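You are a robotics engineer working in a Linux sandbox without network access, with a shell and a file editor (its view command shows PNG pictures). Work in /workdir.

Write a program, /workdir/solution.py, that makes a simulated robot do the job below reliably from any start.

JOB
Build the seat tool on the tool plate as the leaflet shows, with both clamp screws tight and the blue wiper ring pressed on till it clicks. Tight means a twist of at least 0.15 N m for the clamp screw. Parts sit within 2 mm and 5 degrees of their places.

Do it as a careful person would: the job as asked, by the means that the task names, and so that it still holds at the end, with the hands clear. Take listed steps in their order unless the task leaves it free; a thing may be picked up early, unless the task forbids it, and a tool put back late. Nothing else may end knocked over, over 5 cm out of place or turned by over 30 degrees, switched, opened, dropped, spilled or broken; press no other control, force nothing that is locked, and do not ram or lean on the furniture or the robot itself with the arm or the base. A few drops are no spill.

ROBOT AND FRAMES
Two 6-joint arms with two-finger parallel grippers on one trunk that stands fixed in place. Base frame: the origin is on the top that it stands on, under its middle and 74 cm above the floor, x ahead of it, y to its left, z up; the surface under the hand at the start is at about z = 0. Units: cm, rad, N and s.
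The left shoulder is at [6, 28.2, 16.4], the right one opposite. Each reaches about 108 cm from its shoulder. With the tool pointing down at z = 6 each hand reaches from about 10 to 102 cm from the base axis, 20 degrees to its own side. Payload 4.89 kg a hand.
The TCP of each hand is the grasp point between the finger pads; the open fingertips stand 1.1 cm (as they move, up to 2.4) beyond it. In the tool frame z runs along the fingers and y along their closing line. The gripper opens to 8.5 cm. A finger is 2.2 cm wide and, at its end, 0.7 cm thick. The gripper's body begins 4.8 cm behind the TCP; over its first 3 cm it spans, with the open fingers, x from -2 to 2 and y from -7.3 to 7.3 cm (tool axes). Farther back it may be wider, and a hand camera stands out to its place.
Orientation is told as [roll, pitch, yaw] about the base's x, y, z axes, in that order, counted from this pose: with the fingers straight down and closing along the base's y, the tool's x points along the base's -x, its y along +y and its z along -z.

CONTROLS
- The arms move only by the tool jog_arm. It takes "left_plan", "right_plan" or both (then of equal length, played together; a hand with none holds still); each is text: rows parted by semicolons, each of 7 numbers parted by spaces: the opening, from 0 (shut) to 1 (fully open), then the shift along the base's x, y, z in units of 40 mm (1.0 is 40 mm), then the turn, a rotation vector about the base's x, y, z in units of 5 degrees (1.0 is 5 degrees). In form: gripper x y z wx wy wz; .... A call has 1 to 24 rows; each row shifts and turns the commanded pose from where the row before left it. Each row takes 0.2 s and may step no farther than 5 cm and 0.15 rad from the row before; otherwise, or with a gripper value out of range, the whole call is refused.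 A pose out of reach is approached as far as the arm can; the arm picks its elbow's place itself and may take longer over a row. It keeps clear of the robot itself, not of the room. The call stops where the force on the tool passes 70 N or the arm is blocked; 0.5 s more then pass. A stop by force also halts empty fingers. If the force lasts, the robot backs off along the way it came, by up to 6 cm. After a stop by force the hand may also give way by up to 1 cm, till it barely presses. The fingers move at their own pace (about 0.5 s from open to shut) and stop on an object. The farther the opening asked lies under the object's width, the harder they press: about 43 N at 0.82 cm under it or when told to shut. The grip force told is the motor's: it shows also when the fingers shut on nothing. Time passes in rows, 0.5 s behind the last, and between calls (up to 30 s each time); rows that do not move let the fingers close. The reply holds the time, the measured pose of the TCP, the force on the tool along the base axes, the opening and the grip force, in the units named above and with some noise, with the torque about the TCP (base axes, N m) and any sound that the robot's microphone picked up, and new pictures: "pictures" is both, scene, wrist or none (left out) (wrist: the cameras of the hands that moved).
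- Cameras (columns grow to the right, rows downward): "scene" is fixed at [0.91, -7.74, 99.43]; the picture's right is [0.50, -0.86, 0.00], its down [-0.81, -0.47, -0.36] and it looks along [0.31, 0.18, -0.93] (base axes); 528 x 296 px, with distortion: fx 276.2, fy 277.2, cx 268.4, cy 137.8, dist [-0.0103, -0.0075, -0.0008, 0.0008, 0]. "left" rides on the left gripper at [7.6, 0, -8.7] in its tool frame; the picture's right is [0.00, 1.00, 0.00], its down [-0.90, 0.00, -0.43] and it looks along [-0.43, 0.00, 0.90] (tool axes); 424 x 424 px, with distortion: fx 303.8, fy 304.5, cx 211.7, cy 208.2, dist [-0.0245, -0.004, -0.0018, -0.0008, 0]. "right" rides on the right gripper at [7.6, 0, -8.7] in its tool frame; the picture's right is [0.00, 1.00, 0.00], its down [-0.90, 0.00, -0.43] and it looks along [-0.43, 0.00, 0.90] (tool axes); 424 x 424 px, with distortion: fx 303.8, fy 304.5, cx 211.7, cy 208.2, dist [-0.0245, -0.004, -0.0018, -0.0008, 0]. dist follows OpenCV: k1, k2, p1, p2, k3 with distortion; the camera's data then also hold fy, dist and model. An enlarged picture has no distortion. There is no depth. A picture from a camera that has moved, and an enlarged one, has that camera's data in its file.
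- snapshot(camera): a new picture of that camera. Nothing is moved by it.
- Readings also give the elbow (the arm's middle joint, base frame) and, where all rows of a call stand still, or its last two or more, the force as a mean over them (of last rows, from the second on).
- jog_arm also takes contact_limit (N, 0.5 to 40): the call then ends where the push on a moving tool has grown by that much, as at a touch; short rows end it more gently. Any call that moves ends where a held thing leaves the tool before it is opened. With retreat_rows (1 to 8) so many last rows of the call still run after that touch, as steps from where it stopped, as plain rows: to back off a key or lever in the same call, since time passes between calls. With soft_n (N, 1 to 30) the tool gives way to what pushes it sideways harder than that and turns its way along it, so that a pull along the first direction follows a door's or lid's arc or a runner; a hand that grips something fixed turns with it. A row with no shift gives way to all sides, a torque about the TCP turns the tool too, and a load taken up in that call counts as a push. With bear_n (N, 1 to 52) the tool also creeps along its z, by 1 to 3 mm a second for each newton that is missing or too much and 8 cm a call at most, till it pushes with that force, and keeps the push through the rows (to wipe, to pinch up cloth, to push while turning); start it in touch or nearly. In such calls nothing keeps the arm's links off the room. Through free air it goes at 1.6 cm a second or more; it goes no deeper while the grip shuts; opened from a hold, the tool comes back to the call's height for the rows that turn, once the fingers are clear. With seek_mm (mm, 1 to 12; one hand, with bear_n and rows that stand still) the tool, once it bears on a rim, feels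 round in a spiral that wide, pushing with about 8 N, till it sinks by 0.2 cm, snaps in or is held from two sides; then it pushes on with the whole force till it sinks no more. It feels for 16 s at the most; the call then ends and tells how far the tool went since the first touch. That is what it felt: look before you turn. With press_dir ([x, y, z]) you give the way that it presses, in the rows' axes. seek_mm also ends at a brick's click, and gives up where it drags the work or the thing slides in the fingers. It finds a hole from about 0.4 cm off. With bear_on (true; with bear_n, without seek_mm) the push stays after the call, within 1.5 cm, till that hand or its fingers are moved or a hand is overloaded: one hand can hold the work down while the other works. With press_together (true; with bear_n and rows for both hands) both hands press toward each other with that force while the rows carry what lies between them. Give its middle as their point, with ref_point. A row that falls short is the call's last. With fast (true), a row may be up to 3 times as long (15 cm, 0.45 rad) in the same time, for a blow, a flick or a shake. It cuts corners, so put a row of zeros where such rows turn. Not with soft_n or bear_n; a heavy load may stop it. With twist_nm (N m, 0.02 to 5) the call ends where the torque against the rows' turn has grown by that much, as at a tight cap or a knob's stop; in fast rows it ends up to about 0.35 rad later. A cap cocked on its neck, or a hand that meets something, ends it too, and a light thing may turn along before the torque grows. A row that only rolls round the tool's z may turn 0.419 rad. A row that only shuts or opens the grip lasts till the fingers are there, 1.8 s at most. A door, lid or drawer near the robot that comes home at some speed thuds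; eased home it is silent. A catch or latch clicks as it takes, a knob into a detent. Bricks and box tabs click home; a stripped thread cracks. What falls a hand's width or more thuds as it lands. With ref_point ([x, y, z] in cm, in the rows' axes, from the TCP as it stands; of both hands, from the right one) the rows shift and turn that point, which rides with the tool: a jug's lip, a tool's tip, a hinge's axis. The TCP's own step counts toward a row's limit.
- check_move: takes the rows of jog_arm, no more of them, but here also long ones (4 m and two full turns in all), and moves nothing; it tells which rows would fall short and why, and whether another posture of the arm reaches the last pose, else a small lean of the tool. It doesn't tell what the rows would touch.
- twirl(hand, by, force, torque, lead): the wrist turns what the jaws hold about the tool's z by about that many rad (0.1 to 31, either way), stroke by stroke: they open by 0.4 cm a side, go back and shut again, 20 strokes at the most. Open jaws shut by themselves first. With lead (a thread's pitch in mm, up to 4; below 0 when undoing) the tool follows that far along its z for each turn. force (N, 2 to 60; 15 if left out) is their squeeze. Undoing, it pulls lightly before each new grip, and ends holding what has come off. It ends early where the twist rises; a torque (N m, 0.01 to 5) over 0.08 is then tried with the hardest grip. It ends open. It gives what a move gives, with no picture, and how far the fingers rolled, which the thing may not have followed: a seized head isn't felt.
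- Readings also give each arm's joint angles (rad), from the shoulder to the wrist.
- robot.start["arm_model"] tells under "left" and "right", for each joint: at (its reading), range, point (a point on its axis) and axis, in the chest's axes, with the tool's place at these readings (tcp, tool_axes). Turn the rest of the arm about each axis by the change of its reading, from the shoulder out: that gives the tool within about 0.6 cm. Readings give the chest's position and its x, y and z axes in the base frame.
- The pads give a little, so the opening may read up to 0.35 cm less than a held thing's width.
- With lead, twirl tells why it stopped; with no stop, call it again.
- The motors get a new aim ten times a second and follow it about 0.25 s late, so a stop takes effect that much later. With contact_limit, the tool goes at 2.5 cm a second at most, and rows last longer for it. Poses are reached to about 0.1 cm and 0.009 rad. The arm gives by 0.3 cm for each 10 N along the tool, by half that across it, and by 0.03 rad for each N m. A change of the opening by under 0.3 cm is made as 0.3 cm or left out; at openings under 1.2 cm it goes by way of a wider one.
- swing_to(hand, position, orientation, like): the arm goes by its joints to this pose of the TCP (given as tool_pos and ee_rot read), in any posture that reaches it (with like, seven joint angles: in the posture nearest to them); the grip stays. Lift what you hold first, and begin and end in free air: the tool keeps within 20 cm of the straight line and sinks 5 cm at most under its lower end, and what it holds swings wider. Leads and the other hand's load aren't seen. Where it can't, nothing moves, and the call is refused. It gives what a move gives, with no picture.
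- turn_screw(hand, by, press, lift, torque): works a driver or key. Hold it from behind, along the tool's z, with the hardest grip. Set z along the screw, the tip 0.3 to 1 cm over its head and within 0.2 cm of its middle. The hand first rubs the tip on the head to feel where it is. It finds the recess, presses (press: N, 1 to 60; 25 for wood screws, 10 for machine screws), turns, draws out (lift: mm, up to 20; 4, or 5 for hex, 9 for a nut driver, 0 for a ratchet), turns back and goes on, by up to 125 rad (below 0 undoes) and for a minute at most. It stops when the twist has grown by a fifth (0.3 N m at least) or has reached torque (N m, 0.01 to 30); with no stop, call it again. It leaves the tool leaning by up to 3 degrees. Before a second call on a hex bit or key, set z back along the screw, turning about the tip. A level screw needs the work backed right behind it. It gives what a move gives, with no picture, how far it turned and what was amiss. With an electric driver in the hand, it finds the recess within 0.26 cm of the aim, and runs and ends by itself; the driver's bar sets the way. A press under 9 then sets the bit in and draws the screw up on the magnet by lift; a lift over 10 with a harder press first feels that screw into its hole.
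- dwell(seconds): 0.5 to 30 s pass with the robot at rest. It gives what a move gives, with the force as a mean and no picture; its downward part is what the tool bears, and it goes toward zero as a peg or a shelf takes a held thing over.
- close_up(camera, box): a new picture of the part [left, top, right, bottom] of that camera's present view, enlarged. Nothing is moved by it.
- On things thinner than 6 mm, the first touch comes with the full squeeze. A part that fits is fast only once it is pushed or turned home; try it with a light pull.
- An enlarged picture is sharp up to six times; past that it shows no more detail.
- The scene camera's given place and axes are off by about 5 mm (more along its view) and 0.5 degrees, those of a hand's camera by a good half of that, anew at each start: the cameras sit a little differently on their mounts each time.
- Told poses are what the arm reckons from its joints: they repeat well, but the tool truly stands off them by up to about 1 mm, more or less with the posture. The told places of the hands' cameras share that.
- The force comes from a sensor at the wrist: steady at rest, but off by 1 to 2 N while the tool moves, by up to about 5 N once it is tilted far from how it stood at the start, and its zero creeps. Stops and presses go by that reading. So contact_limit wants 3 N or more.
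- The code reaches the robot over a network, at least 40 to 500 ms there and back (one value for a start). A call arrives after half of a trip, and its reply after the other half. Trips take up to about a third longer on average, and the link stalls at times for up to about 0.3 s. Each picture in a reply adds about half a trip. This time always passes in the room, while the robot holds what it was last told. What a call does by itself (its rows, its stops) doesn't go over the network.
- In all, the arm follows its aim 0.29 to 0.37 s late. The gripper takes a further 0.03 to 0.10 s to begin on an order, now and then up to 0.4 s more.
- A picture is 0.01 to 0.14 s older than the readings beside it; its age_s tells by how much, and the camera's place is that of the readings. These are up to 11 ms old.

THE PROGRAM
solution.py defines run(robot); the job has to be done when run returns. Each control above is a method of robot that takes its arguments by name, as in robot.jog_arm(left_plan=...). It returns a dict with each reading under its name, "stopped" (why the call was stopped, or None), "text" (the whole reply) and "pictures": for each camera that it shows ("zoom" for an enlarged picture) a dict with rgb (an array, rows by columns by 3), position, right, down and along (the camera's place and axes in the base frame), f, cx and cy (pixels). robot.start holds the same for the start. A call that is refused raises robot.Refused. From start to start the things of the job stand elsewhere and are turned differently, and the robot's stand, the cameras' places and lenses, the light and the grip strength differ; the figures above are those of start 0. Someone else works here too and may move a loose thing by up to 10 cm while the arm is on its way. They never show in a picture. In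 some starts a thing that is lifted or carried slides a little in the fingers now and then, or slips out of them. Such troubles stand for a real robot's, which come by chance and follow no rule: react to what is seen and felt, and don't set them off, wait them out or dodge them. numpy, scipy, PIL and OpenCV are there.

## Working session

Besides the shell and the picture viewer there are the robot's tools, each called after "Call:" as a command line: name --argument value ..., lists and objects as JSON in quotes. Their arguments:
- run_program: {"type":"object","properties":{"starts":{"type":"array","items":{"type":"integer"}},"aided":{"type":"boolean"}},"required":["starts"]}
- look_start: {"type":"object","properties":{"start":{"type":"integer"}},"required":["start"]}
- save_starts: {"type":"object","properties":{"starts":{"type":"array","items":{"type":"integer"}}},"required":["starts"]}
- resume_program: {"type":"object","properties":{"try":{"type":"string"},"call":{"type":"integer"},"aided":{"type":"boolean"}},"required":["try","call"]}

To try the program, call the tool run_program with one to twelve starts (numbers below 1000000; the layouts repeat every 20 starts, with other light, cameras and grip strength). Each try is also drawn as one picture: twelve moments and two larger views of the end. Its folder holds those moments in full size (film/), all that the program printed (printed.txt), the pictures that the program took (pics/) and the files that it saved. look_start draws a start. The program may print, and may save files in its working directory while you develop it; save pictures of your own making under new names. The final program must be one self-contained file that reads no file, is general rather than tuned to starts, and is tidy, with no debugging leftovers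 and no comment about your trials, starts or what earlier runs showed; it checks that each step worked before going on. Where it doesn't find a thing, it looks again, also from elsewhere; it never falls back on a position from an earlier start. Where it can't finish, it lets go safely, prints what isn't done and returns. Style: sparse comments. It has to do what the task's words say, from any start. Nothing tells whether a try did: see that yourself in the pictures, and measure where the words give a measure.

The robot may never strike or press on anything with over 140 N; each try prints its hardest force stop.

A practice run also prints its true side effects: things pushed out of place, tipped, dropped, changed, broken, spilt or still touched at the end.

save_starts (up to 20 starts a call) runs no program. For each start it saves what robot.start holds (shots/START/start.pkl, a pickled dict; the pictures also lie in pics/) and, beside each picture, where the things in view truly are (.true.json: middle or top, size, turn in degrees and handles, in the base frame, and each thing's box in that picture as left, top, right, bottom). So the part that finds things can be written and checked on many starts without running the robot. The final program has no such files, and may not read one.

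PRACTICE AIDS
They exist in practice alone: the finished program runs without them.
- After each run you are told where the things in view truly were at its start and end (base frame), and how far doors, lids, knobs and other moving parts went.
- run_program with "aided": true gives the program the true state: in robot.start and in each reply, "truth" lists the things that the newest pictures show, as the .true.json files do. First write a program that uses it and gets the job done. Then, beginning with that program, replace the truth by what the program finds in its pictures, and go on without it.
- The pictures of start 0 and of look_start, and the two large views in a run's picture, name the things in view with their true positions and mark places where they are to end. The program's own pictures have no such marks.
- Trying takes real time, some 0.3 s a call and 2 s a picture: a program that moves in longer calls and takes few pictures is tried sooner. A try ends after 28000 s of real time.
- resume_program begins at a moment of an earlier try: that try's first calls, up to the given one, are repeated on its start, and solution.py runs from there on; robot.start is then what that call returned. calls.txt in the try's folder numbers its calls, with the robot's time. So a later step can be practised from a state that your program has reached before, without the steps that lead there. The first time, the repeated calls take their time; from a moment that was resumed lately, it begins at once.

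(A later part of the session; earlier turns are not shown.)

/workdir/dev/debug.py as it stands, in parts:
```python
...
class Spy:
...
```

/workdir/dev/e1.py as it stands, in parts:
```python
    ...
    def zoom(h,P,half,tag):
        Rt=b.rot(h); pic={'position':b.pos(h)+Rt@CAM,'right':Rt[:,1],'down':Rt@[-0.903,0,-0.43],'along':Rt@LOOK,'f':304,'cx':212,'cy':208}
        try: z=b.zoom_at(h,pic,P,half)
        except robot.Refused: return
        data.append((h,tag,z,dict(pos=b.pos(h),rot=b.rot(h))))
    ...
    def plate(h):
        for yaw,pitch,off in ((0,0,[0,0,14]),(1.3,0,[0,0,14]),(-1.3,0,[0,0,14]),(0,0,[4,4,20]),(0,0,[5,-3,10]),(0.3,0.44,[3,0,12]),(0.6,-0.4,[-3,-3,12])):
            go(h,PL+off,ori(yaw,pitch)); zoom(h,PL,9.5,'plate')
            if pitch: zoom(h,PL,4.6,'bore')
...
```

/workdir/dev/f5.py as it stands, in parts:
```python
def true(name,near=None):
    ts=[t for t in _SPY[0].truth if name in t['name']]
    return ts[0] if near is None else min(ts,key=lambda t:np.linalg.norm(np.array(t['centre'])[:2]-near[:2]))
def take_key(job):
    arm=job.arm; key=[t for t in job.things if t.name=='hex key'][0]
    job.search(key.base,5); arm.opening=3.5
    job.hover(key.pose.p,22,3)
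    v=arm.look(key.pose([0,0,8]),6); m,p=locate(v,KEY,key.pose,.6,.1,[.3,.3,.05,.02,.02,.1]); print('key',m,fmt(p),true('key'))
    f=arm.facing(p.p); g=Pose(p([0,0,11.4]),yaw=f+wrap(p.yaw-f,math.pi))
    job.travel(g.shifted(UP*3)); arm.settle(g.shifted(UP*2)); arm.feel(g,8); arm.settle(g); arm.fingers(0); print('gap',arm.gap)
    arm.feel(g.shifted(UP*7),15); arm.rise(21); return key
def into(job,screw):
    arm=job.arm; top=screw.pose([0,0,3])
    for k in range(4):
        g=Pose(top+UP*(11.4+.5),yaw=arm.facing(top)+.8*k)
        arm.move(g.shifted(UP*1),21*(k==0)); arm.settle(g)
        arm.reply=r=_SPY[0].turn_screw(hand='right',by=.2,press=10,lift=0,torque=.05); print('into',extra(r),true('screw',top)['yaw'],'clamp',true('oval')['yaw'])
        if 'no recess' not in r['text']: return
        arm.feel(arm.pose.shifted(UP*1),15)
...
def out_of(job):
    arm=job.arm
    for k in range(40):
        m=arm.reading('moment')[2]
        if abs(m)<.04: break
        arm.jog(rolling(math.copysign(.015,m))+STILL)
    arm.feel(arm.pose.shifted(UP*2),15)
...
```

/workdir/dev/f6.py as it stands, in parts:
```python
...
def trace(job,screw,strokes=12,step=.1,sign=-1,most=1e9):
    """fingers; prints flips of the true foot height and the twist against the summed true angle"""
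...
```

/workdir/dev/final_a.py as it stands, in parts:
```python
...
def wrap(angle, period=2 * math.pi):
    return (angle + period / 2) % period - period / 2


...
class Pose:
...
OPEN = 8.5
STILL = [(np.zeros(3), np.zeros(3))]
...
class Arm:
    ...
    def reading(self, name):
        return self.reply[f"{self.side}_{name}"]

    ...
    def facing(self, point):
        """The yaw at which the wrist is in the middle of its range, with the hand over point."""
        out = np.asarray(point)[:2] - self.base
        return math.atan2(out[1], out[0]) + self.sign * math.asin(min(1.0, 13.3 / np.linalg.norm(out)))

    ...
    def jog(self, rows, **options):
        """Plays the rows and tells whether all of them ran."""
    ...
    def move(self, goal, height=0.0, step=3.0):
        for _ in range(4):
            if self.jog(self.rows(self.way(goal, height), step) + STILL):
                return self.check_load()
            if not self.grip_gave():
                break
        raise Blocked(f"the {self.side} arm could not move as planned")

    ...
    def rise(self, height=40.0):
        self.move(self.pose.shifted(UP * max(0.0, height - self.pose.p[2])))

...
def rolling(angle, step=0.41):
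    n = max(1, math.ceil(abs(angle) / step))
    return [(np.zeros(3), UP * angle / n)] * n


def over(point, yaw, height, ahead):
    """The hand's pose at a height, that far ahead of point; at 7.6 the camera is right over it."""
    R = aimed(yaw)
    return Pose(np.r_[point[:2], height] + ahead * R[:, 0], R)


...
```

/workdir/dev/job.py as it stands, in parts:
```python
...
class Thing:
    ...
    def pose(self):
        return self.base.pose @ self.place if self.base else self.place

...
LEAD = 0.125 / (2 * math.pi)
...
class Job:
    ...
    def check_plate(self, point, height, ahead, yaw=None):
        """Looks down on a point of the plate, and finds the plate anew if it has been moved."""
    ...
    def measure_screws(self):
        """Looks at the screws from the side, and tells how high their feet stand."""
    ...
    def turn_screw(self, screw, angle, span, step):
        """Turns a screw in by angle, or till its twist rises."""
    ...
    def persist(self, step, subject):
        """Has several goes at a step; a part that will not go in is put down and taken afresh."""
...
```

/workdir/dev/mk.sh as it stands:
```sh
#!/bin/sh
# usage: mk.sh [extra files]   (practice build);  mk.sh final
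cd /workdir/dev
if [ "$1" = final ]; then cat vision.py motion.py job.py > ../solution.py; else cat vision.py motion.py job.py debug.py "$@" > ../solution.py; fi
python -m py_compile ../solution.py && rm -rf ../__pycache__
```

Call:
run_program --starts '[18]' --aided true

```text
start 18: the program ran to its end; ended at 352 s after 250 calls; force stops 0; side effects: none; picture: runs/050_start18/film.png
truly, at the start (base frame, cm): tool plate middle [29.3, 6.8, 1.4], turned 32.0 degrees; bronze guide bush middle [28.6, 25.8, 3.0], turned -90.0 degrees; oval clamp middle [21.6, 33.8, 1.8], turned -90.0 degrees; seat mandrel middle [28.5, -9.1, 4.4], turned -91.0 degrees; brass setting ring middle [21.6, -17.0, 1.6], turned -91.0 degrees; blue wiper ring middle [21.7, -9.0, 1.0], turned -91.0 degrees; seat tool leaflet middle [54.0, 1.7, 13.3], turned -82.0 degrees; yellow hex key middle [29.0, 35.4, 6.2], turned -90.0 degrees; mandrel tray middle [25.0, -13.0, 1.0], turned -91.0 degrees
truly, at the end (base frame, cm): tool plate middle [29.2, 6.9, 1.4], turned 33.0 degrees; bronze guide bush middle [28.6, 25.8, 3.0], turned -90.0 degrees; oval clamp middle [29.1, 7.0, 3.3], turned -148.0 degrees; seat mandrel middle [28.5, -9.1, 4.4], turned -91.0 degrees; brass setting ring middle [21.6, -17.0, 1.6], turned -91.0 degrees; clamp screw middle [32.5, 9.0, 3.6], turned -167.0 degrees; blue wiper ring middle [21.7, -9.0, 1.0], turned -91.0 degrees; seat tool leaflet middle [54.0, 1.7, 13.3], turned -82.0 degrees; mandrel tray middle [25.0, -13.0, 1.0], turned -91.0 degrees; bush tray middle [25.0, 31.0, 2.4], turned -90.0 degrees; yellow hex key middle [29.0, 35.4, 6.2], turned -90.0 degrees
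{'name': 'clamp screw', 'centre': [32.6, 9.0, 3.7], 'size': [1.3, 1.3, 3.0], 'yaw': -175.0, 'tilt': 0, 'foot_top_z': [2.2, 5.2]} {'name': 'oval clamp', 'centre': [29.2, 6.9, 3.3], 'size': [10.1, 5.7, 1.0], 'yaw': -148.0, 'tilt': 0, 'foot_top_z': [2.8, 3.8]}
first  start -175 foot 2.2 <FOOT 2.1 at -218> -348:0.09 -351:0.21 END -351 yaw -166 [(-148.0, 0, [2.8, 3.8])]
{'name': 'clamp screw', 'centre': [32.5, 9.0, 3.6], 'size': [1.3, 1.3, 3.0], 'yaw': -166.0, 'tilt': 0, 'foot_top_z': [2.1, 5.1]} {'name': 'oval clamp', 'centre': [29.1, 7.0, 3.3], 'size': [10.1, 5.7, 1.0], 'yaw': -148.0, 'tilt': 0, 'foot_top_z': [2.8, 3.8]}
first  start -166 foot 2.1 END 0 yaw -166 [(-148.0, 0, [2.8, 3.8])]
{'name': 'clamp screw', 'centre': [32.5, 9.0, 3.6], 'size': [1.3, 1.3, 3.0], 'yaw': -166.0, 'tilt': 0, 'foot_top_z': [2.1, 5.1]} {'name': 'oval clamp', 'centre': [29.1, 7.0, 3.3], 'size': [10.1, 5.7, 1.0], 'yaw': -148.0, 'tilt': 0, 'foot_top_z': [2.8, 3.8]}
first  start -166 foot 2.1 -1:0.18 END -1 yaw -167 [(-148.0, 0, [2.8, 3.8])]
```

```bash
cd /workdir
cat > dev/f4.py <<'EOF'
def kfine(job,screw,sign,most,limit,step=.035):
    arm=job.arm; out=[]; y=true('screw',screw.pose.p)['yaw']; total=0; old=None
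    for k in range(200):
        arm.jog(rolling(sign*step)+STILL); m=-sign*(arm.reading('moment')[2]); t=true('screw',screw.pose.p); total+=math.degrees(wrap(math.radians(t['yaw']-y))); y=t['yaw']
        c=true('oval'); st=(t['foot_top_z'][0],c['tilt'],c['foot_top_z'],c['centre'][2])
        if st!=old: out.append(str(st)); old=st
        out.append('%g:%.2f'%(y,m))
        if m>limit or abs(total)>most: break
    print(screw.name[:6],'tighten' if sign<0 else 'undo',' '.join(out))
def run(robot):
    spy=Spy(robot); job=Job(spy); arm=job.arm; s=job.screws[0]
    for step in ((job.take_over,job.right),(job.install,job.bush),(job.install,job.clamp),(job.install,s)): job.persist(*step)
    job.turn_screw(s,.5/LEAD,5.4,.41)
    job.check_plate([0,0,4],11,2); t=true('screw'); print(t,true('oval'))
    s.place=Pose(np.r_[s.place.p[:2],t['foot_top_z'][0]]); trace(job,s,strokes=14,step=.2)
    job.arm.opening=OPEN; job.arm.rise(16); take_key(job); job.arm.move(over(job.plate.pose.p,job.arm.facing(job.plate.pose.p),22,6),21); spy.snapshot(camera='right')
    into(job,s); kfine(job,s,-1,150,.8); kfine(job,s,1,200,1.0); out_of(job)
EOF
dev/mk.sh f3.py f5.py f6.py f4.py
```

```text
(no output)
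```

Call:
run_program --starts '[18]' --aided true

```text
start 18: the program ran to its end; ended at 628 s after 452 calls; force stops 0; side effects: tool key is still touched; picture: runs/051_start18/film.png
truly, at the start (base frame, cm): tool plate middle [29.3, 6.8, 1.4], turned 32.0 degrees; bronze guide bush middle [28.6, 25.8, 3.0], turned -90.0 degrees; oval clamp middle [21.6, 33.8, 1.8], turned -90.0 degrees; seat mandrel middle [28.5, -9.1, 4.4], turned -91.0 degrees; brass setting ring middle [21.6, -17.0, 1.6], turned -91.0 degrees; blue wiper ring middle [21.7, -9.0, 1.0], turned -91.0 degrees; seat tool leaflet middle [54.0, 1.7, 13.3], turned -82.0 degrees; yellow hex key middle [29.0, 35.4, 6.2], turned -90.0 degrees; mandrel tray middle [25.0, -13.0, 1.0], turned -91.0 degrees
truly, at the end (base frame, cm): tool plate middle [29.3, 6.7, 1.4], turned 32.0 degrees; bronze guide bush middle [29.3, 6.7, 3.3], turned -48.0 degrees; oval clamp middle [29.3, 6.7, 4.1], turned -149.0 degrees; seat mandrel middle [28.5, -9.1, 4.4], turned -91.0 degrees; pilot pin middle [28.4, -17.1, 3.6], turned -91.0 degrees; brass setting ring middle [21.6, -17.0, 1.6], turned -91.0 degrees; clamp screw middle [32.6, 8.8, 3.5], turned -26.0 degrees; blue wiper ring middle [21.7, -9.0, 1.0], turned -91.0 degrees; yellow hex key middle [32.4, 8.7, 12.1], turned 40.0 degrees; seat tool leaflet middle [54.0, 1.7, 13.3], turned -82.0 degrees; mandrel tray middle [25.0, -13.0, 1.0], turned -91.0 degrees; bush tray middle [25.0, 31.0, 2.4], turned -90.0 degrees
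{'name': 'clamp screw', 'centre': [32.6, 8.8, 3.7], 'size': [1.3, 1.3, 3.0], 'yaw': -114.0, 'tilt': 0, 'foot_top_z': [2.2, 5.2]} {'name': 'oval clamp', 'centre': [29.2, 6.8, 3.8], 'size': [10.1, 5.7, 1.0], 'yaw': -149.0, 'tilt': 0, 'foot_top_z': [3.3, 4.3]}
first  start -114 foot 2.2 <FOOT 2.1 at -184> <FOOT 2 at -471> -578:0.07 -697:0.09 -721:0.11 -732:0.12 -744:0.11 -751:0.19 <FOOT 1.9 at -757> -757:0.15 -769:0.11 -779:0.17 -782:0.17 -791:0.16 -802:0.20 -805:0.20 END -805 yaw 161 [(-147.0, 11, [2.8, 5.7])]
key 0.6932508313243056 [29.10 35.23 0.45 y-90.2 t1.0] {'name': 'yellow hex key', 'centre': [29.0, 35.4, 6.2], 'size': [8.4, 1.6, 11.4], 'yaw': -90.0, 'tilt': 0, 'foot_top_z': [0.5, 11.9]}
gap 1.59
into turned: 0.0 | stopped: the twist has grown 161.0 clamp -147.0
first  tighten (1.9, 11, [2.8, 5.7], 4.2) 161:0.24 160:0.34 159:0.43 157:0.50 155:0.52 153:0.58 151:0.52 149:0.56 147:0.63 146:0.63 144:0.61 142:0.60 140:0.61 137:0.60 136:0.73 134:0.76 133:0.80 132:0.82
first  undo (1.9, 11, [2.8, 5.7], 4.2) 132:-0.51 132:-0.30 132:-0.06 132:-0.00 133:-0.01 133:-0.00 133:-0.00 133:0.02 133:0.01 133:0.01 133:0.14 134:0.33 135:0.44 137:0.46 139:0.45 141:0.41 143:0.39 145:0.37 147:0.34 150:0.35 152:0.28 154:0.25 155:0.22 158:0.20 160:0.17 162:0.17 164:0.20 166:0.24 168:0.22 170:0.23 172:0.23 174:0.25 176:0.21 178:0.17 -179:0.13 -178:0.15 -175:0.11 -174:0.11 -171:0.12 -169:0.11 -167:0.13 -166:0.18 (1.9, 10, [2.8, 5.7], 4.2) -164:0.17 -161:0.15 -159:0.15 -157:0.14 -155:0.13 -153:0.12 (1.9, 10, [2.8, 5.6], 4.2) -151:0.10 -149:0.08 (2.0, 10, [2.8, 5.6], 4.2) -147:0.07 -145:0.07 -143:0.06 -140:0.05 -138:0.08 -137:0.09 -135:0.10 -133:0.11 -131:0.09 -129:0.09 -127:0.08 -125:0.09 -123:0.08 (2.0, 10, [2.8, 5.5], 4.2) -121:0.07 (2.0, 9, [2.8, 5.5], 4.2) -118:0.06 -116:0.02 -114:0.04 -112:0.03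 -110:0.03 (2.0, 9, [2.9, 5.5], 4.2) -108:0.03 -106:0.02 -104:0.04 -102:0.06 -100:0.05 -98:0.05 -96:0.02 -94:0.03 -92:0.03 -90:0.04 -88:0.02 (2.0, 9, [2.9, 5.4], 4.2) -86:0.03 -84:0.03 -82:0.03 (2.0, 8, [2.9, 5.4], 4.1) -80:0.03 -78:0.03 -76:0.03 -74:0.04 -72:0.03 -70:0.04 -68:0.04 -66:0.03 -64:0.02 -62:0.02 -60:0.03 -58:0.02 (2.0, 8, [2.9, 5.3], 4.1) -56:0.02 -54:0.02 -52:0.01 -50:0.03 -48:0.04 -46:0.03 -44:0.02 -42:0.03 (2.0, 7, [2.9, 5.3], 4.1) -40:0.03 -38:0.03 -36:0.03 -34:0.03 -32:0.03 -30:0.03 -27:0.02
```

```bash
cd /workdir
cat > dev/f4.py <<'EOF'
def kstat(job,screw,sign,limit,most,step=.03):
    arm=job.arm; y=true('screw',screw.pose.p)['yaw']; total=0; out=[]; last=0
    for k in range(90):
        arm.jog(rolling(sign*step)+STILL); m=-sign*(arm.reading('moment')[2]); t=true('screw',screw.pose.p); total+=abs(math.degrees(wrap(math.radians(t['yaw']-y)))); y=t['yaw']
        if m>.1 and (total>=last+5 or total<3 or m>limit): out.append('%.0f:%.2f'%(total,m)); last=total
        if m>limit or total>most: break
    print(' ',screw.name[:6],'tighten' if sign<0 else 'undo',' '.join(out),'rel',(y-true('oval')['yaw'])%60)
def run(robot):
    spy=Spy(robot); job=Job(spy); arm=job.arm
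    for step in job.steps[:6]: job.persist(*step)
    print('grip',arm.reading('grasp_force'),job.measure_screws())
    arm.opening=OPEN; arm.rise(16)
    import io,contextlib
    with contextlib.redirect_stdout(io.StringIO()): take_key(job)
    arm.move(over(job.plate.pose.p,arm.facing(job.plate.pose.p),22,6),21); spy.snapshot(camera='right')
    for s in job.screws:
        into(job,s); kstat(job,s,-1,.7,70); kstat(job,s,1,.7,3); kstat(job,s,-1,.6,20); out_of(job)
EOF
dev/mk.sh f3.py f5.py f6.py f4.py; grep -n "KEY\b" dev/vision.py; grep -n "def sleeve" -A6 dev/vision.py
```

```text
296:KEY = Group([(HANDLE, Pose([0, 0, 9.6])), (SHAFT, Pose())], period=math.pi)
301:def sleeve(inner, outer, height):
302-    return Lathe([(inner, 0), (outer, 0), (outer, height), (inner, height)], plain=(0,))
303-
304-
305-# ---------------------------------------------------------------- pictures
306-
307-class View:
```

Call:
run_program --starts '[1,2,3,4,5,7,8,9]' --aided true

```text
start 1: the program ran to its end; ended at 796 s after 509 calls; force stops 0; side effects: tool key is still touched; picture: runs/052_start1/film.png
truly, at the start (base frame, cm): tool plate middle [17.5, 8.2, 1.4], turned 169.0 degrees; bronze guide bush middle [28.3, 22.9, 3.0], turned -87.0 degrees; oval clamp middle [20.9, 30.4, 1.8], turned -87.0 degrees; seat mandrel middle [27.8, -10.5, 4.4], turned -78.0 degrees; pilot pin middle [29.5, -18.3, 3.6], turned -78.0 degrees; brass setting ring middle [22.9, -19.7, 1.6], turned -78.0 degrees; blue wiper ring middle [21.2, -11.9, 1.0], turned -78.0 degrees; seat tool leaflet middle [51.8, -5.8, 13.3], turned -78.0 degrees; yellow hex key middle [28.1, 32.5, 6.2], turned -87.0 degrees; mandrel tray middle [25.4, -15.1, 1.0], turned -78.0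 degrees
truly, at the end (base frame, cm): tool plate middle [17.5, 8.1, 1.4], turned 169.0 degrees; bronze guide bush middle [17.5, 8.2, 3.3], turned -46.0 degrees; oval clamp middle [17.5, 8.1, 3.8], turned -13.0 degrees; pilot pin middle [29.5, -18.3, 3.6], turned -78.0 degrees; brass setting ring middle [22.9, -19.7, 1.6], turned -78.0 degrees; clamp screw middle [21.3, 7.4, 3.6], turned 10.0 degrees; clamp screw middle [13.7, 8.9, 3.6], turned 105.0 degrees; blue wiper ring middle [21.2, -11.9, 1.0], turned -78.0 degrees; yellow hex key middle [13.7, 8.9, 12.3], turned -143.0 degrees; bush tray middle [24.4, 27.8, 2.4], turned -87.0 degrees; mandrel tray middle [25.4, -15.1, 1.0], turned -78.0 degrees; seat tool leaflet middle [51.8, -5.8, 13.3], turned -78.0 degrees
  !! #231 turn_screw the fingers have missed the second clamp screw
grip 0.1 [2.10430444 2.18123449]
into turned: 0.035 | stopped: the twist has grown 28.0 clamp -13.0
  first  tighten 0:0.29 1:0.38 3:0.51 9:0.57 15:0.63 21:0.69 22:0.72 rel 19.0
  first  undo 0:0.35 0:0.46 2:0.54 rel 23.0
  first  tighten 0:0.19 0:0.67 rel 23.0
into turned: 0.035 | stopped: the twist has grown 103.0 clamp -13.0
  second tighten 0:0.48 0:0.80 rel 56.0
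  second undo 1:0.31 1:0.69 2:0.75 rel 58.0
  second tighten 0:0.49 0:0.74 rel 58.0

start 2: the program ran to its end; ended at 798 s after 529 calls; force stops 0; side effects: tool key is still touched; picture: runs/052_start2/film.png
truly, at the start (base frame, cm): tool plate middle [29.6, -3.7, 1.4], turned -10.0 degrees; bronze guide bush middle [33.5, 10.9, 3.0], turned -88.0 degrees; oval clamp middle [26.3, 18.7, 1.8], turned -88.0 degrees; seat mandrel middle [33.3, -21.9, 4.4], turned -90.0 degrees; pilot pin middle [33.3, -29.9, 3.6], turned -90.0 degrees; brass setting ring middle [26.5, -29.9, 1.6], turned -90.0 degrees; clamp screw middle [28.7, 10.8, 2.0], turned -88.0 degrees; clamp screw middle [25.1, 10.7, 2.0], turned -88.0 degrees; blue wiper ring middle [26.5, -21.9, 1.0], turned -90.0 degrees; seat tool leaflet middle [58.6, -4.1, 13.3], turned -78.0 degrees; yellow hex key middle [33.6, 20.5, 6.2], turned -88.0 degrees; bush tray middle [29.8, 16.0, 2.4], turned -88.0 degrees
truly, at the end (base frame, cm): tool plate middle [29.6, -3.6, 1.4], turned -10.0 degrees; bronze guide bush middle [29.6, -3.6, 3.3], turned -47.0 degrees; oval clamp middle [29.6, -3.6, 3.8], turned -12.0 degrees; seat mandrel middle [33.3, -21.9, 4.4], turned -90.0 degrees; pilot pin middle [33.3, -29.9, 3.6], turned -90.0 degrees; brass setting ring middle [26.5, -29.9, 1.6], turned -90.0 degrees; clamp screw middle [33.4, -4.3, 3.6], turned 48.0 degrees; clamp screw middle [25.8, -3.0, 3.6], turned -88.0 degrees; blue wiper ring middle [26.5, -21.9, 1.0], turned -90.0 degrees; yellow hex key middle [25.7, -3.0, 10.6], turned -156.0 degrees; bush tray middle [29.8, 16.0, 2.4], turned -88.0 degrees; mandrel tray middle [29.9, -25.9, 1.0], turned -90.0 degrees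; seat tool leaflet middle [58.6, -4.1, 13.3], turned -78.0 degrees
grip 0.0 [2.08678971 2.13070362]
into turned: 0.035 | stopped: the twist has grown 53.0 clamp -12.0
  first  tighten 0:0.24 1:0.34 3:0.35 5:0.89 rel 0.0
  first  undo 0:0.11 1:0.19 3:0.19 rel 4.0
  first  tighten 0:0.17 1:0.26 3:0.28 5:0.89 rel 0.0
into turned: 0.035 | stopped: the twist has grown -88.0 clamp -12.0
  second tighten 0:0.48 0:0.87 rel 44.0
  second undo 0:0.19 0:0.69 0:0.82 rel 44.0
  second tighten 0:0.15 0:0.60 0:0.84 rel 44.0

start 3: the program ran to its end; ended at 855 s after 503 calls; force stops 0; side effects: tool key is still touched; picture: runs/052_start3/film.png
truly, at the start (base frame, cm): tool plate middle [22.2, 3.0, 1.4], turned -31.0 degrees; bronze guide bush middle [28.3, 25.3, 3.0], turned -88.0 degrees; oval clamp middle [21.1, 33.1, 1.8], turned -88.0 degrees; seat mandrel middle [28.3, -13.3, 4.4], turned -82.0 degrees; pilot pin middle [29.4, -21.3, 3.6], turned -82.0 degrees; brass setting ring middle [22.7, -22.2, 1.6], turned -82.0 degrees; blue wiper ring middle [21.6, -14.2, 1.0], turned -82.0 degrees; yellow hex key middle [28.4, 35.0, 6.2], turned -88.0 degrees; seat tool leaflet middle [51.6, 15.5, 13.3], turned -92.0 degrees; bush tray middle [24.5, 30.4, 2.4], turned -88.0 degrees; mandrel tray middle [25.5, -17.8, 1.0], turned -82.0 degrees
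truly, at the end (base frame, cm): tool plate middle [22.2, 2.8, 1.4], turned -33.0 degrees; bronze guide bush middle [22.2, 2.8, 3.3], turned -54.0 degrees; oval clamp middle [22.1, 2.8, 3.8], turned -34.0 degrees; clamp screw middle [25.4, 0.7, 3.6], turned -6.0 degrees; blue wiper ring middle [21.6, -14.2, 1.0], turned -82.0 degrees; yellow hex key middle [18.9, 4.9, 10.6], turned -161.0 degrees; mandrel tray middle [25.5, -17.8, 1.0], turned -82.0 degrees; bush tray middle [24.5, 30.4, 2.4], turned -88.0 degrees; seat tool leaflet middle [51.6, 15.5, 13.3], turned -92.0 degrees
grip 0.2 [2.13057809 2.14202169]
into turned: 0.035 | stopped: the twist has grown 26.0 clamp -33.0
  first  tighten 0:0.35 2:0.35 9:0.37 16:0.44 22:0.56 29:0.60 35:0.74 rel 25.0
  first  undo 0:0.44 1:0.63 2:0.56 rel 28.0
  first  tighten 0:0.47 1:0.67 rel 27.0
into turned: 0.157 -93.0 clamp -34.0
  second tighten 0:0.19 0:0.54 0:0.84 rel 1.0
  second undo 0:0.48 0:0.79 rel 1.0
  second tighten 0:0.19 0:0.60 0:0.86 rel 1.0

start 4: the program ran to its end; ended at 699 s after 497 calls; force stops 0; side effects: tool key is still touched; picture: runs/052_start4/film.png
truly, at the start (base frame, cm): tool plate middle [25.4, -8.4, 1.4], turned -169.0 degrees; bronze guide bush middle [28.6, 10.8, 3.0], turned -90.0 degrees; oval clamp middle [21.6, 18.8, 1.8], turned -90.0 degrees; seat mandrel middle [29.2, -23.8, 4.4], turned -93.0 degrees; pilot pin middle [28.8, -31.8, 3.6], turned -93.0 degrees; brass setting ring middle [22.0, -31.4, 1.6], turned -93.0 degrees; clamp screw middle [23.8, 10.8, 2.0], turned -90.0 degrees; clamp screw middle [20.2, 10.8, 2.0], turned -90.0 degrees; blue wiper ring middle [22.4, -23.5, 1.0], turned -93.0 degrees; seat tool leaflet middle [51.9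, -0.2, 13.3], turned -95.0 degrees; yellow hex key middle [29.0, 20.4, 6.2], turned -90.0 degrees; bush tray middle [25.0, 16.0, 2.4], turned -90.0 degrees
truly, at the end (base frame, cm): tool plate middle [25.3, -8.4, 1.4], turned -169.0 degrees; bronze guide bush middle [25.4, -8.4, 3.3], turned -46.0 degrees; oval clamp middle [25.4, -8.4, 3.8], turned -170.0 degrees; seat mandrel middle [29.2, -23.8, 4.4], turned -93.0 degrees; pilot pin middle [28.8, -31.8, 3.6], turned -93.0 degrees; brass setting ring middle [22.0, -31.4, 1.6], turned -93.0 degrees; clamp screw middle [29.2, -7.6, 3.6], turned -143.0 degrees; clamp screw middle [21.5, -9.2, 3.6], turned 150.0 degrees; blue wiper ring middle [22.4, -23.5, 1.0], turned -93.0 degrees; yellow hex key middle [21.5, -9.1, 12.1], turned -158.0 degrees; mandrel tray middle [25.6, -27.6, 1.0], turned -93.0 degrees; bush tray middle [25.0, 16.0, 2.4], turned -90.0 degrees; seat tool leaflet middle [51.9, -0.2, 13.3], turned -95.0 degrees
grip 0.0 [2.07987494 2.1568177 ]
into turned: 0.035 | stopped: the twist has grown -119.0 clamp -169.0
  first  tighten 1:0.33 2:0.36 9:0.44 15:0.49 21:0.61 28:0.72 rel 23.0
  first  undo 0:0.11 0:0.50 2:0.60 3:0.58 rel 27.0
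  first  tighten 0:0.33 1:0.66 rel 27.0
into turned: 0.157 156.0 clamp -170.0
  second tighten 0:0.31 0:0.54 2:0.56 3:0.60 9:0.63 10:0.75 rel 16.0
  second undo 0:0.22 0:0.47 1:0.58 3:0.56 rel 21.0
  second tighten 0:0.20 0:0.52 1:0.68 rel 20.0

start 5: the program ran to its end; ended at 855 s after 594 calls; force stops 0; side effects: tool key is still touched; picture: runs/052_start5/film.png
truly, at the start (base frame, cm): tool plate middle [31.4, 1.1, 1.4], turned 88.0 degrees; bronze guide bush middle [33.6, 15.8, 3.0], turned -90.0 degrees; oval clamp middle [26.6, 23.8, 1.8], turned -90.0 degrees; seat mandrel middle [34.3, -19.7, 4.4], turned -111.0 degrees; pilot pin middle [31.3, -27.1, 3.6], turned -111.0 degrees; brass setting ring middle [25.0, -24.6, 1.6], turned -111.0 degrees; clamp screw middle [28.8, 15.8, 2.0], turned -90.0 degrees; clamp screw middle [25.2, 15.8, 2.0], turned -90.0 degrees; blue wiper ring middle [27.9, -17.2, 1.0], turned -111.0 degrees; seat tool leaflet middle [58.0, -10.6, 13.3], turned -88.0 degrees; yellow hex key middle [34.0, 25.4, 6.2], turned -90.0 degrees; mandrel tray middle [29.6, -22.1, 1.0], turned -111.0 degrees; bush tray middle [30.0, 21.0, 2.4], turned -90.0 degrees
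truly, at the end (base frame, cm): tool plate middle [31.6, 1.0, 1.4], turned 87.0 degrees; bronze guide bush middle [31.6, 1.0, 3.3], turned -50.0 degrees; oval clamp middle [31.6, 1.0, 3.8], turned -94.0 degrees; seat mandrel middle [34.3, -19.7, 4.4], turned -111.0 degrees; pilot pin middle [31.3, -27.1, 3.6], turned -111.0 degrees; brass setting ring middle [25.0, -24.6, 1.6], turned -111.0 degrees; clamp screw middle [31.4, -2.9, 3.6], turned -63.0 degrees; clamp screw middle [31.8, 4.9, 3.6], turned -137.0 degrees; blue wiper ring middle [27.9, -17.2, 1.0], turned -111.0 degrees; yellow hex key middle [31.8, 4.6, 12.7], turned 138.0 degrees; bush tray middle [30.0, 21.0, 2.4], turned -90.0 degrees; seat tool leaflet middle [58.0, -10.6, 13.3], turned -88.0 degrees; mandrel tray middle [29.6, -22.1, 1.0], turned -111.0 degrees
grip 0.1 [2.11855346 2.15094983]
into turned: 0.157 -44.0 clamp -94.0
  first  tighten 0:0.23 1:0.41 3:0.42 9:0.53 16:0.66 22:0.73 rel 28.0
  first  undo 0:0.16 0:0.53 2:0.49 3:0.50 rel 33.0
  first  tighten 0:0.12 0:0.41 0:0.60 2:0.66 rel 31.0
into turned: 0.0 | stopped: the bit has found no recess -138.0 clamp -94.0
into turned: 0.0 | stopped: the twist has grown -141.0 clamp -94.0
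  second tighten 0:0.63 1:0.80 rel 12.0
  second undo 0:0.43 1:0.62 3:0.60 rel 17.0
  second tighten  rel 17.0

start 7: the program ran to its end; ended at 837 s after 555 calls; force stops 0; side effects: tool key is still touched; picture: runs/052_start7/film.png
truly, at the start (base frame, cm): tool plate middle [31.7, -9.2, 1.4], turned -11.0 degrees; bronze guide bush middle [33.6, 5.8, 3.0], turned -90.0 degrees; oval clamp middle [26.6, 13.8, 1.8], turned -90.0 degrees; seat mandrel middle [32.7, -26.4, 4.4], turned -84.0 degrees; pilot pin middle [33.5, -34.4, 3.6], turned -84.0 degrees; clamp screw middle [28.8, 5.8, 2.0], turned -90.0 degrees; clamp screw middle [25.2, 5.8, 2.0], turned -90.0 degrees; blue wiper ring middle [26.0, -27.1, 1.0], turned -84.0 degrees; yellow hex key middle [34.0, 15.4, 6.2], turned -90.0 degrees; seat tool leaflet middle [57.8, -13.8, 13.3], turned -89.0 degrees; bush tray middle [30.0, 11.0, 2.4], turned -90.0 degrees; mandrel tray middle [29.7, -30.7, 1.0], turned -84.0 degrees
truly, at the end (base frame, cm): tool plate middle [31.9, -9.4, 1.4], turned -10.0 degrees; bronze guide bush middle [31.9, -9.4, 3.3], turned -45.0 degrees; oval clamp middle [31.9, -9.4, 3.8], turned -12.0 degrees; seat mandrel middle [32.7, -26.4, 4.4], turned -84.0 degrees; pilot pin middle [33.5, -34.4, 3.6], turned -84.0 degrees; brass setting ring middle [26.7, -35.1, 1.6], turned -84.0 degrees; clamp screw middle [35.7, -10.1, 3.6], turned 24.0 degrees; clamp screw middle [28.1, -8.7, 3.6], turned 78.0 degrees; blue wiper ring middle [26.0, -27.1, 1.0], turned -84.0 degrees; yellow hex key middle [27.9, -8.8, 12.1], turned 133.0 degrees; bush tray middle [30.0, 11.0, 2.4], turned -90.0 degrees; mandrel tray middle [29.7, -30.7, 1.0],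 turned -84.0 degrees; seat tool leaflet middle [57.8, -13.8, 13.3], turned -89.0 degrees
grip 0.1 [2.14338526 2.17677442]
into turned: 0.035 | stopped: the twist has grown 51.0 clamp -12.0
  first  tighten 0:0.33 2:0.38 9:0.43 16:0.41 22:0.49 27:0.81 rel 36.0
  first  undo 0:0.47 2:0.37 rel 40.0
  first  tighten 0:0.26 1:0.53 3:0.56 4:0.84 rel 36.0
into turned: 0.192 78.0 clamp -12.0
  second tighten 0:0.21 0:0.47 0:0.82 rel 30.0
  second undo 0:0.12 0:0.40 0:0.54 0:0.84 rel 30.0
  second tighten 0:0.24 0:0.30 0:0.79 rel 30.0

start 8: the program ran to its end; ended at 825 s after 475 calls; force stops 0; side effects: tool key is still touched; picture: runs/052_start8/film.png
truly, at the start (base frame, cm): tool plate middle [28.1, -7.0, 1.4], turned -121.0 degrees; bronze guide bush middle [32.5, 9.1, 3.0], turned -91.0 degrees; oval clamp middle [25.6, 17.2, 1.8], turned -91.0 degrees; seat mandrel middle [34.7, -23.9, 4.4], turned -89.0 degrees; pilot pin middle [34.9, -31.9, 3.6], turned -89.0 degrees; brass setting ring middle [28.1, -32.1, 1.6], turned -89.0 degrees; blue wiper ring middle [27.9, -24.1, 1.0], turned -89.0 degrees; seat tool leaflet middle [56.1, 2.9, 13.3], turned -78.0 degrees; yellow hex key middle [33.0, 18.7, 6.2], turned -91.0 degrees; bush tray middle [28.9, 14.4, 2.4], turned -91.0 degrees; mandrel tray middle [31.4, -28.0, 1.0], turned -89.0 degrees
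truly, at the end (base frame, cm): tool plate middle [28.1, -7.0, 1.4], turned -121.0 degrees; bronze guide bush middle [28.1, -7.0, 3.3], turned -59.0 degrees; oval clamp middle [28.1, -7.0, 3.8], turned -123.0 degrees; seat mandrel middle [34.7, -23.9, 4.4], turned -89.0 degrees; clamp screw middle [30.1, -3.7, 3.6], turned -100.0 degrees; clamp screw middle [26.1, -10.4, 3.6], turned -163.0 degrees; blue wiper ring middle [27.9, -24.1, 1.0], turned -89.0 degrees; yellow hex key middle [26.0, -10.4, 12.3], turned -170.0 degrees; mandrel tray middle [31.4, -28.0, 1.0], turned -89.0 degrees; bush tray middle [28.9, 14.4, 2.4], turned -91.0 degrees; seat tool leaflet middle [56.1, 2.9, 13.3], turned -78.0 degrees
grip 0.0 [2.16460118 2.17680874]
into turned: 0.0 | stopped: the twist has grown -83.0 clamp -123.0
  first  tighten 1:0.47 2:0.48 8:0.59 15:0.68 18:0.72 rel 22.0
  first  undo 2:0.39 3:0.49 rel 24.0
  first  tighten 0:0.21 0:0.56 1:0.69 rel 23.0
into turned: 0.0 | stopped: the twist has grown -151.0 clamp -123.0
  second tighten 0:0.36 1:0.49 3:0.46 9:0.58 15:0.71 rel 17.0
  second undo 0:0.32 1:0.51 3:0.50 rel 21.0
  second tighten 0:0.25 0:0.49 1:0.63 rel 20.0

start 9: the program ran to its end; ended at 710 s after 487 calls; force stops 0; side effects: tool key is still touched; picture: runs/052_start9/film.png
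truly, at the start (base frame, cm): tool plate middle [31.9, -11.0, 1.4], turned 77.0 degrees; bronze guide bush middle [28.6, 5.8, 3.0], turned -90.0 degrees; oval clamp middle [21.6, 13.8, 1.8], turned -90.0 degrees; seat mandrel middle [28.3, -28.9, 4.4], turned -96.0 degrees; blue wiper ring middle [21.6, -28.2, 1.0], turned -96.0 degrees; seat tool leaflet middle [50.6, -12.6, 13.3], turned -90.0 degrees; yellow hex key middle [29.0, 15.4, 6.2], turned -90.0 degrees; mandrel tray middle [24.5, -32.5, 1.0], turned -96.0 degrees
truly, at the end (base frame, cm): tool plate middle [31.9, -11.1, 1.4], turned 77.0 degrees; bronze guide bush middle [31.9, -11.0, 3.3], turned -49.0 degrees; oval clamp middle [31.9, -11.0, 3.8], turned -105.0 degrees; seat mandrel middle [28.3, -28.9, 4.4], turned -96.0 degrees; brass setting ring middle [20.8, -36.1, 1.6], turned -96.0 degrees; clamp screw middle [32.8, -7.3, 3.6], turned -75.0 degrees; clamp screw middle [31.0, -14.9, 3.6], turned -161.0 degrees; blue wiper ring middle [21.6, -28.2, 1.0], turned -96.0 degrees; yellow hex key middle [31.0, -14.9, 12.3], turned -169.0 degrees; seat tool leaflet middle [50.6, -12.6, 13.3], turned -90.0 degrees; mandrel tray middle [24.5, -32.5, 1.0], turned -96.0 degrees; bush tray middle [25.0, 11.0, 2.4], turned -90.0 degrees
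grip 0.1 [2.12753852 2.18471419]
into turned: 0.157 -46.0 clamp -105.0
  first  tighten 0:0.18 1:0.35 3:0.38 10:0.43 16:0.47 22:0.59 29:0.66 32:0.71 rel 27.0
  first  undo 0:0.28 1:0.55 2:0.53 rel 31.0
  first  tighten 0:0.13 0:0.49 1:0.64 rel 30.0
into turned: 0.035 | stopped: the twist has grown -162.0 clamp -105.0
  second tighten 0:0.34 0:0.82 rel 3.0
  second undo 0:0.32 0:0.57 1:0.71 rel 4.0
  second tighten 0:0.34 0:0.74 rel 4.0
```

```bash
cd /workdir
ls; ls runs/002_start0 runs/002_start0/pics runs/003_start0/pics runs/004_start0/pics | head -90
```

```text
all_scene.png
dev
pics
runs
shots
solution.py
start0
v.png
v2.png
v3.png
runs/002_start0:
calls.txt
film
film.png
pics
printed.txt
solution.py

runs/002_start0/pics:
000_left.json
000_left.png
000_right.json
000_right.png
000_scene.json
000_scene.png
001_zoom.json
001_zoom.png
002_zoom.json
002_zoom.png
003_zoom.json
003_zoom.png
004_zoom.json
004_zoom.png
005_zoom.json
005_zoom.png
006_zoom.json
006_zoom.png
007_zoom.json
007_zoom.png
008_zoom.json
008_zoom.png

runs/003_start0/pics:
000_left.json
000_left.png
000_right.json
000_right.png
000_scene.json
000_scene.png
003_right.json
003_right.png
004_zoom.json
004_zoom.png
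005_zoom.json
005_zoom.png
006_zoom.json
006_zoom.png
007_zoom.json
007_zoom.png
008_zoom.json
008_zoom.png
009_zoom.json
009_zoom.png
010_zoom.json
010_zoom.png
011_zoom.json
011_zoom.png
012_zoom.json
012_zoom.png
013_zoom.json
013_zoom.png
014_zoom.json
014_zoom.png
016_zoom.json
016_zoom.png
019_right.json
019_right.png
020_zoom.json
020_zoom.png
021_zoom.json
021_zoom.png
022_zoom.json
022_zoom.png
023_zoom.json
023_zoom.png
026_right.json
026_right.png
027_zoom.json
027_zoom.png
028_zoom.json
028_zoom.png
029_zoom.json
029_zoom.png
030_zoom.json
030_zoom.png
032_right.json
032_right.png
033_zoom.json
033_zoom.png
034_zoom.json
```

```bash
cd /workdir; ls pics | head -30; python - <<'EOF'
import cv2,glob,numpy as np
fs=sorted(glob.glob('runs/002_start0/pics/*zoom.png'))
ims=[cv2.resize(cv2.imread(f),(400,300)) for f in fs]
cv2.imwrite('v.png',np.vstack([np.hstack(ims[:4]),np.hstack(ims[4:8])]))
EOF
```

```text
(no output)
```

View /workdir/v.png

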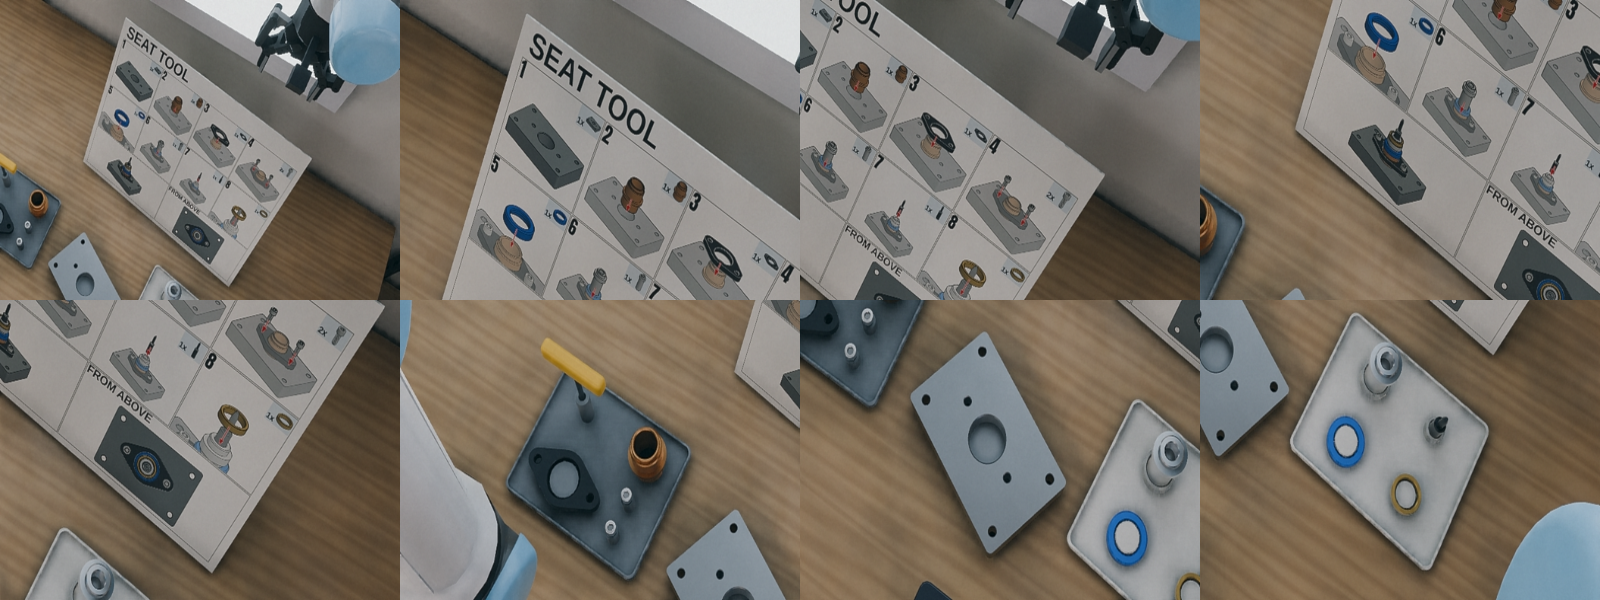

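```bash
cd /workdir; for s in 1 2 3 4 5 7 8 9; do echo "start $s: grips $(grep -o 'gap [0-9.]* [0-9.]*' runs/052_start$s/log.txt | awk '$3>20{print $3}' | sort -n | tail -1)  wrings: $(grep 'wring ->' runs/052_start$s/log.txt | awk '{printf $3" "}') heard: $(grep -c heard runs/052_start$s/log.txt)"; done; grep -n -B12 -A6 "!!" runs/052_start1/log.txt | cut -c1-220; grep " W \|wring" runs/052_start2/log.txt | cut -c1-330
```

```text
start 1: grips 43.2  wrings: False True True True  heard: 0
start 2: grips 33.0  wrings: False True True True  heard: 0
start 3: grips 34.1  wrings: True False True True  heard: 0
start 4: grips 28.2  wrings: True False True True  heard: 0
start 5: grips 33.2  wrings: True False True True  heard: 0
start 7: grips 31.3  wrings: True False True True  heard: 0
start 8: grips 35.7  wrings: False True True True  heard: 0
start 9: grips 34.3  wrings: True True True True  heard: 0
131-        T#163 clamp screw [21.3  7.4  4.2] turn 48.00 tilt 0
132-    ov46 check_plate m 0.72 [17.52 8.15 0.03 y-11.4 t0.0] 
133-    ov47 measure_screws m 0.74 [21.31 7.39 2.75 y-11.4 t0.0] true-est [-0.01  0.01 -0.05] tilt 0
134-    ov48 measure_screws m 0.75 [13.71 8.90 2.87 y-11.4 t0.0] true-est [-0.01 -0.   -0.17] tilt 0
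135-    measure_screws -> [2.72 2.84]
136-#166 t232 turn_screw first clamp screw 27.69 5.40 0.41
137-        T#191 clamp screw [21.3  7.4  3.8] turn 158.00 tilt 0
138-        T#191 clamp screw [13.7  8.9  4.2] turn 169.00 tilt 0
139-#196 t307 turn_screw second clamp screw 33.65 5.40 0.41
140-        T#224 clamp screw [13.7  8.9  3.8] turn -84.00 tilt 0
141-        T#225 clamp screw [21.3  7.4  3.7] turn -105.00 tilt 0
142-      #230 t387 twist_nm=0.22 [13.83, 8.91, 7.45] F [1.9, -2.7, 6.2] Mz -0.01 gap 0.0 32.9 stopped in row 14 (right hand): the torque grew by the amount asked 
143:  !! #231 turn_screw the fingers have missed the second clamp screw
144-#232 t393 tighten None
145-    ov49 check_plate m 0.59 [17.56 8.17 0.03 y-11.6 t0.0] 
146-    ov50 measure_screws m 0.67 [21.35 7.40 2.20 y-11.6 t0.0] true-est [-0.05  0.   -0.  ] tilt 0
147-    ov51 measure_screws m 0.44 [13.76 8.94 2.09 y-11.6 t0.0] true-est [-0.06 -0.04  0.01] tilt 0
148-    measure_screws -> [2.17 2.06]
149-    ov52 check_plate m 0.63 [17.56 8.16 0.03 y-11.6 t0.0] 
#307 t488 wring first clamp screw
      W 0.10 0.01/1.68/94 -0.01/1.33/94 0.05/1.28/94 0.00/1.28/94 -0.02/1.25/94 -0.05/1.19/94 -0.06/1.16/95 0.06/1.13/95 0.11/1.16/93 0.16/1.16/91 0.18/1.16/88 0.19/1.16/84 0.16/1.16/80 0.15/1.16/77 0.17/1.16/74 0.11/1.16/70 0.18/1.16/66 0.19/1.16/63 0.14/1.16/59 0.22/1.19/58 0.19/1.25/58 0.00/1.59/58
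    wring -> False
#336 t526 wring second clamp screw
      W 0.10 0.01/1.59/58 0.00/1.59/-89 0.01/1.33/-89 0.07/1.28/-89 0.03/1.28/-89 0.01/1.28/-89 -0.02/1.25/-89 -0.07/1.19/-89 -0.06/1.16/-88 0.12/1.13/-88 0.26/1.16/-88 0.22/1.19/-89 0.24/1.25/-89 0.01/1.65/-88
    wring -> True
#360 t556 wring first clamp screw
      W 0.10 -0.01/1.65/-88 -0.01/1.65/58 0.00/1.16/58 0.20/1.16/57 0.23/1.19/56 0.19/1.25/55 0.19/1.25/55 0.19/1.28/55 0.00/1.65/54
    wring -> True
#383 t584 wring second clamp screw
      W 0.10 0.00/1.65/54 0.01/1.65/-88 0.02/1.33/-88 0.04/1.28/-88 -0.01/1.28/-88 -0.01/1.28/-88 -0.05/1.25/-88 -0.07/1.19/-88 -0.03/1.16/-88 0.11/1.16/-88 0.26/1.16/-88 0.27/1.19/-88 0.24/1.25/-88 0.24/1.28/-88 0.02/1.65/-88
    wring -> True
```

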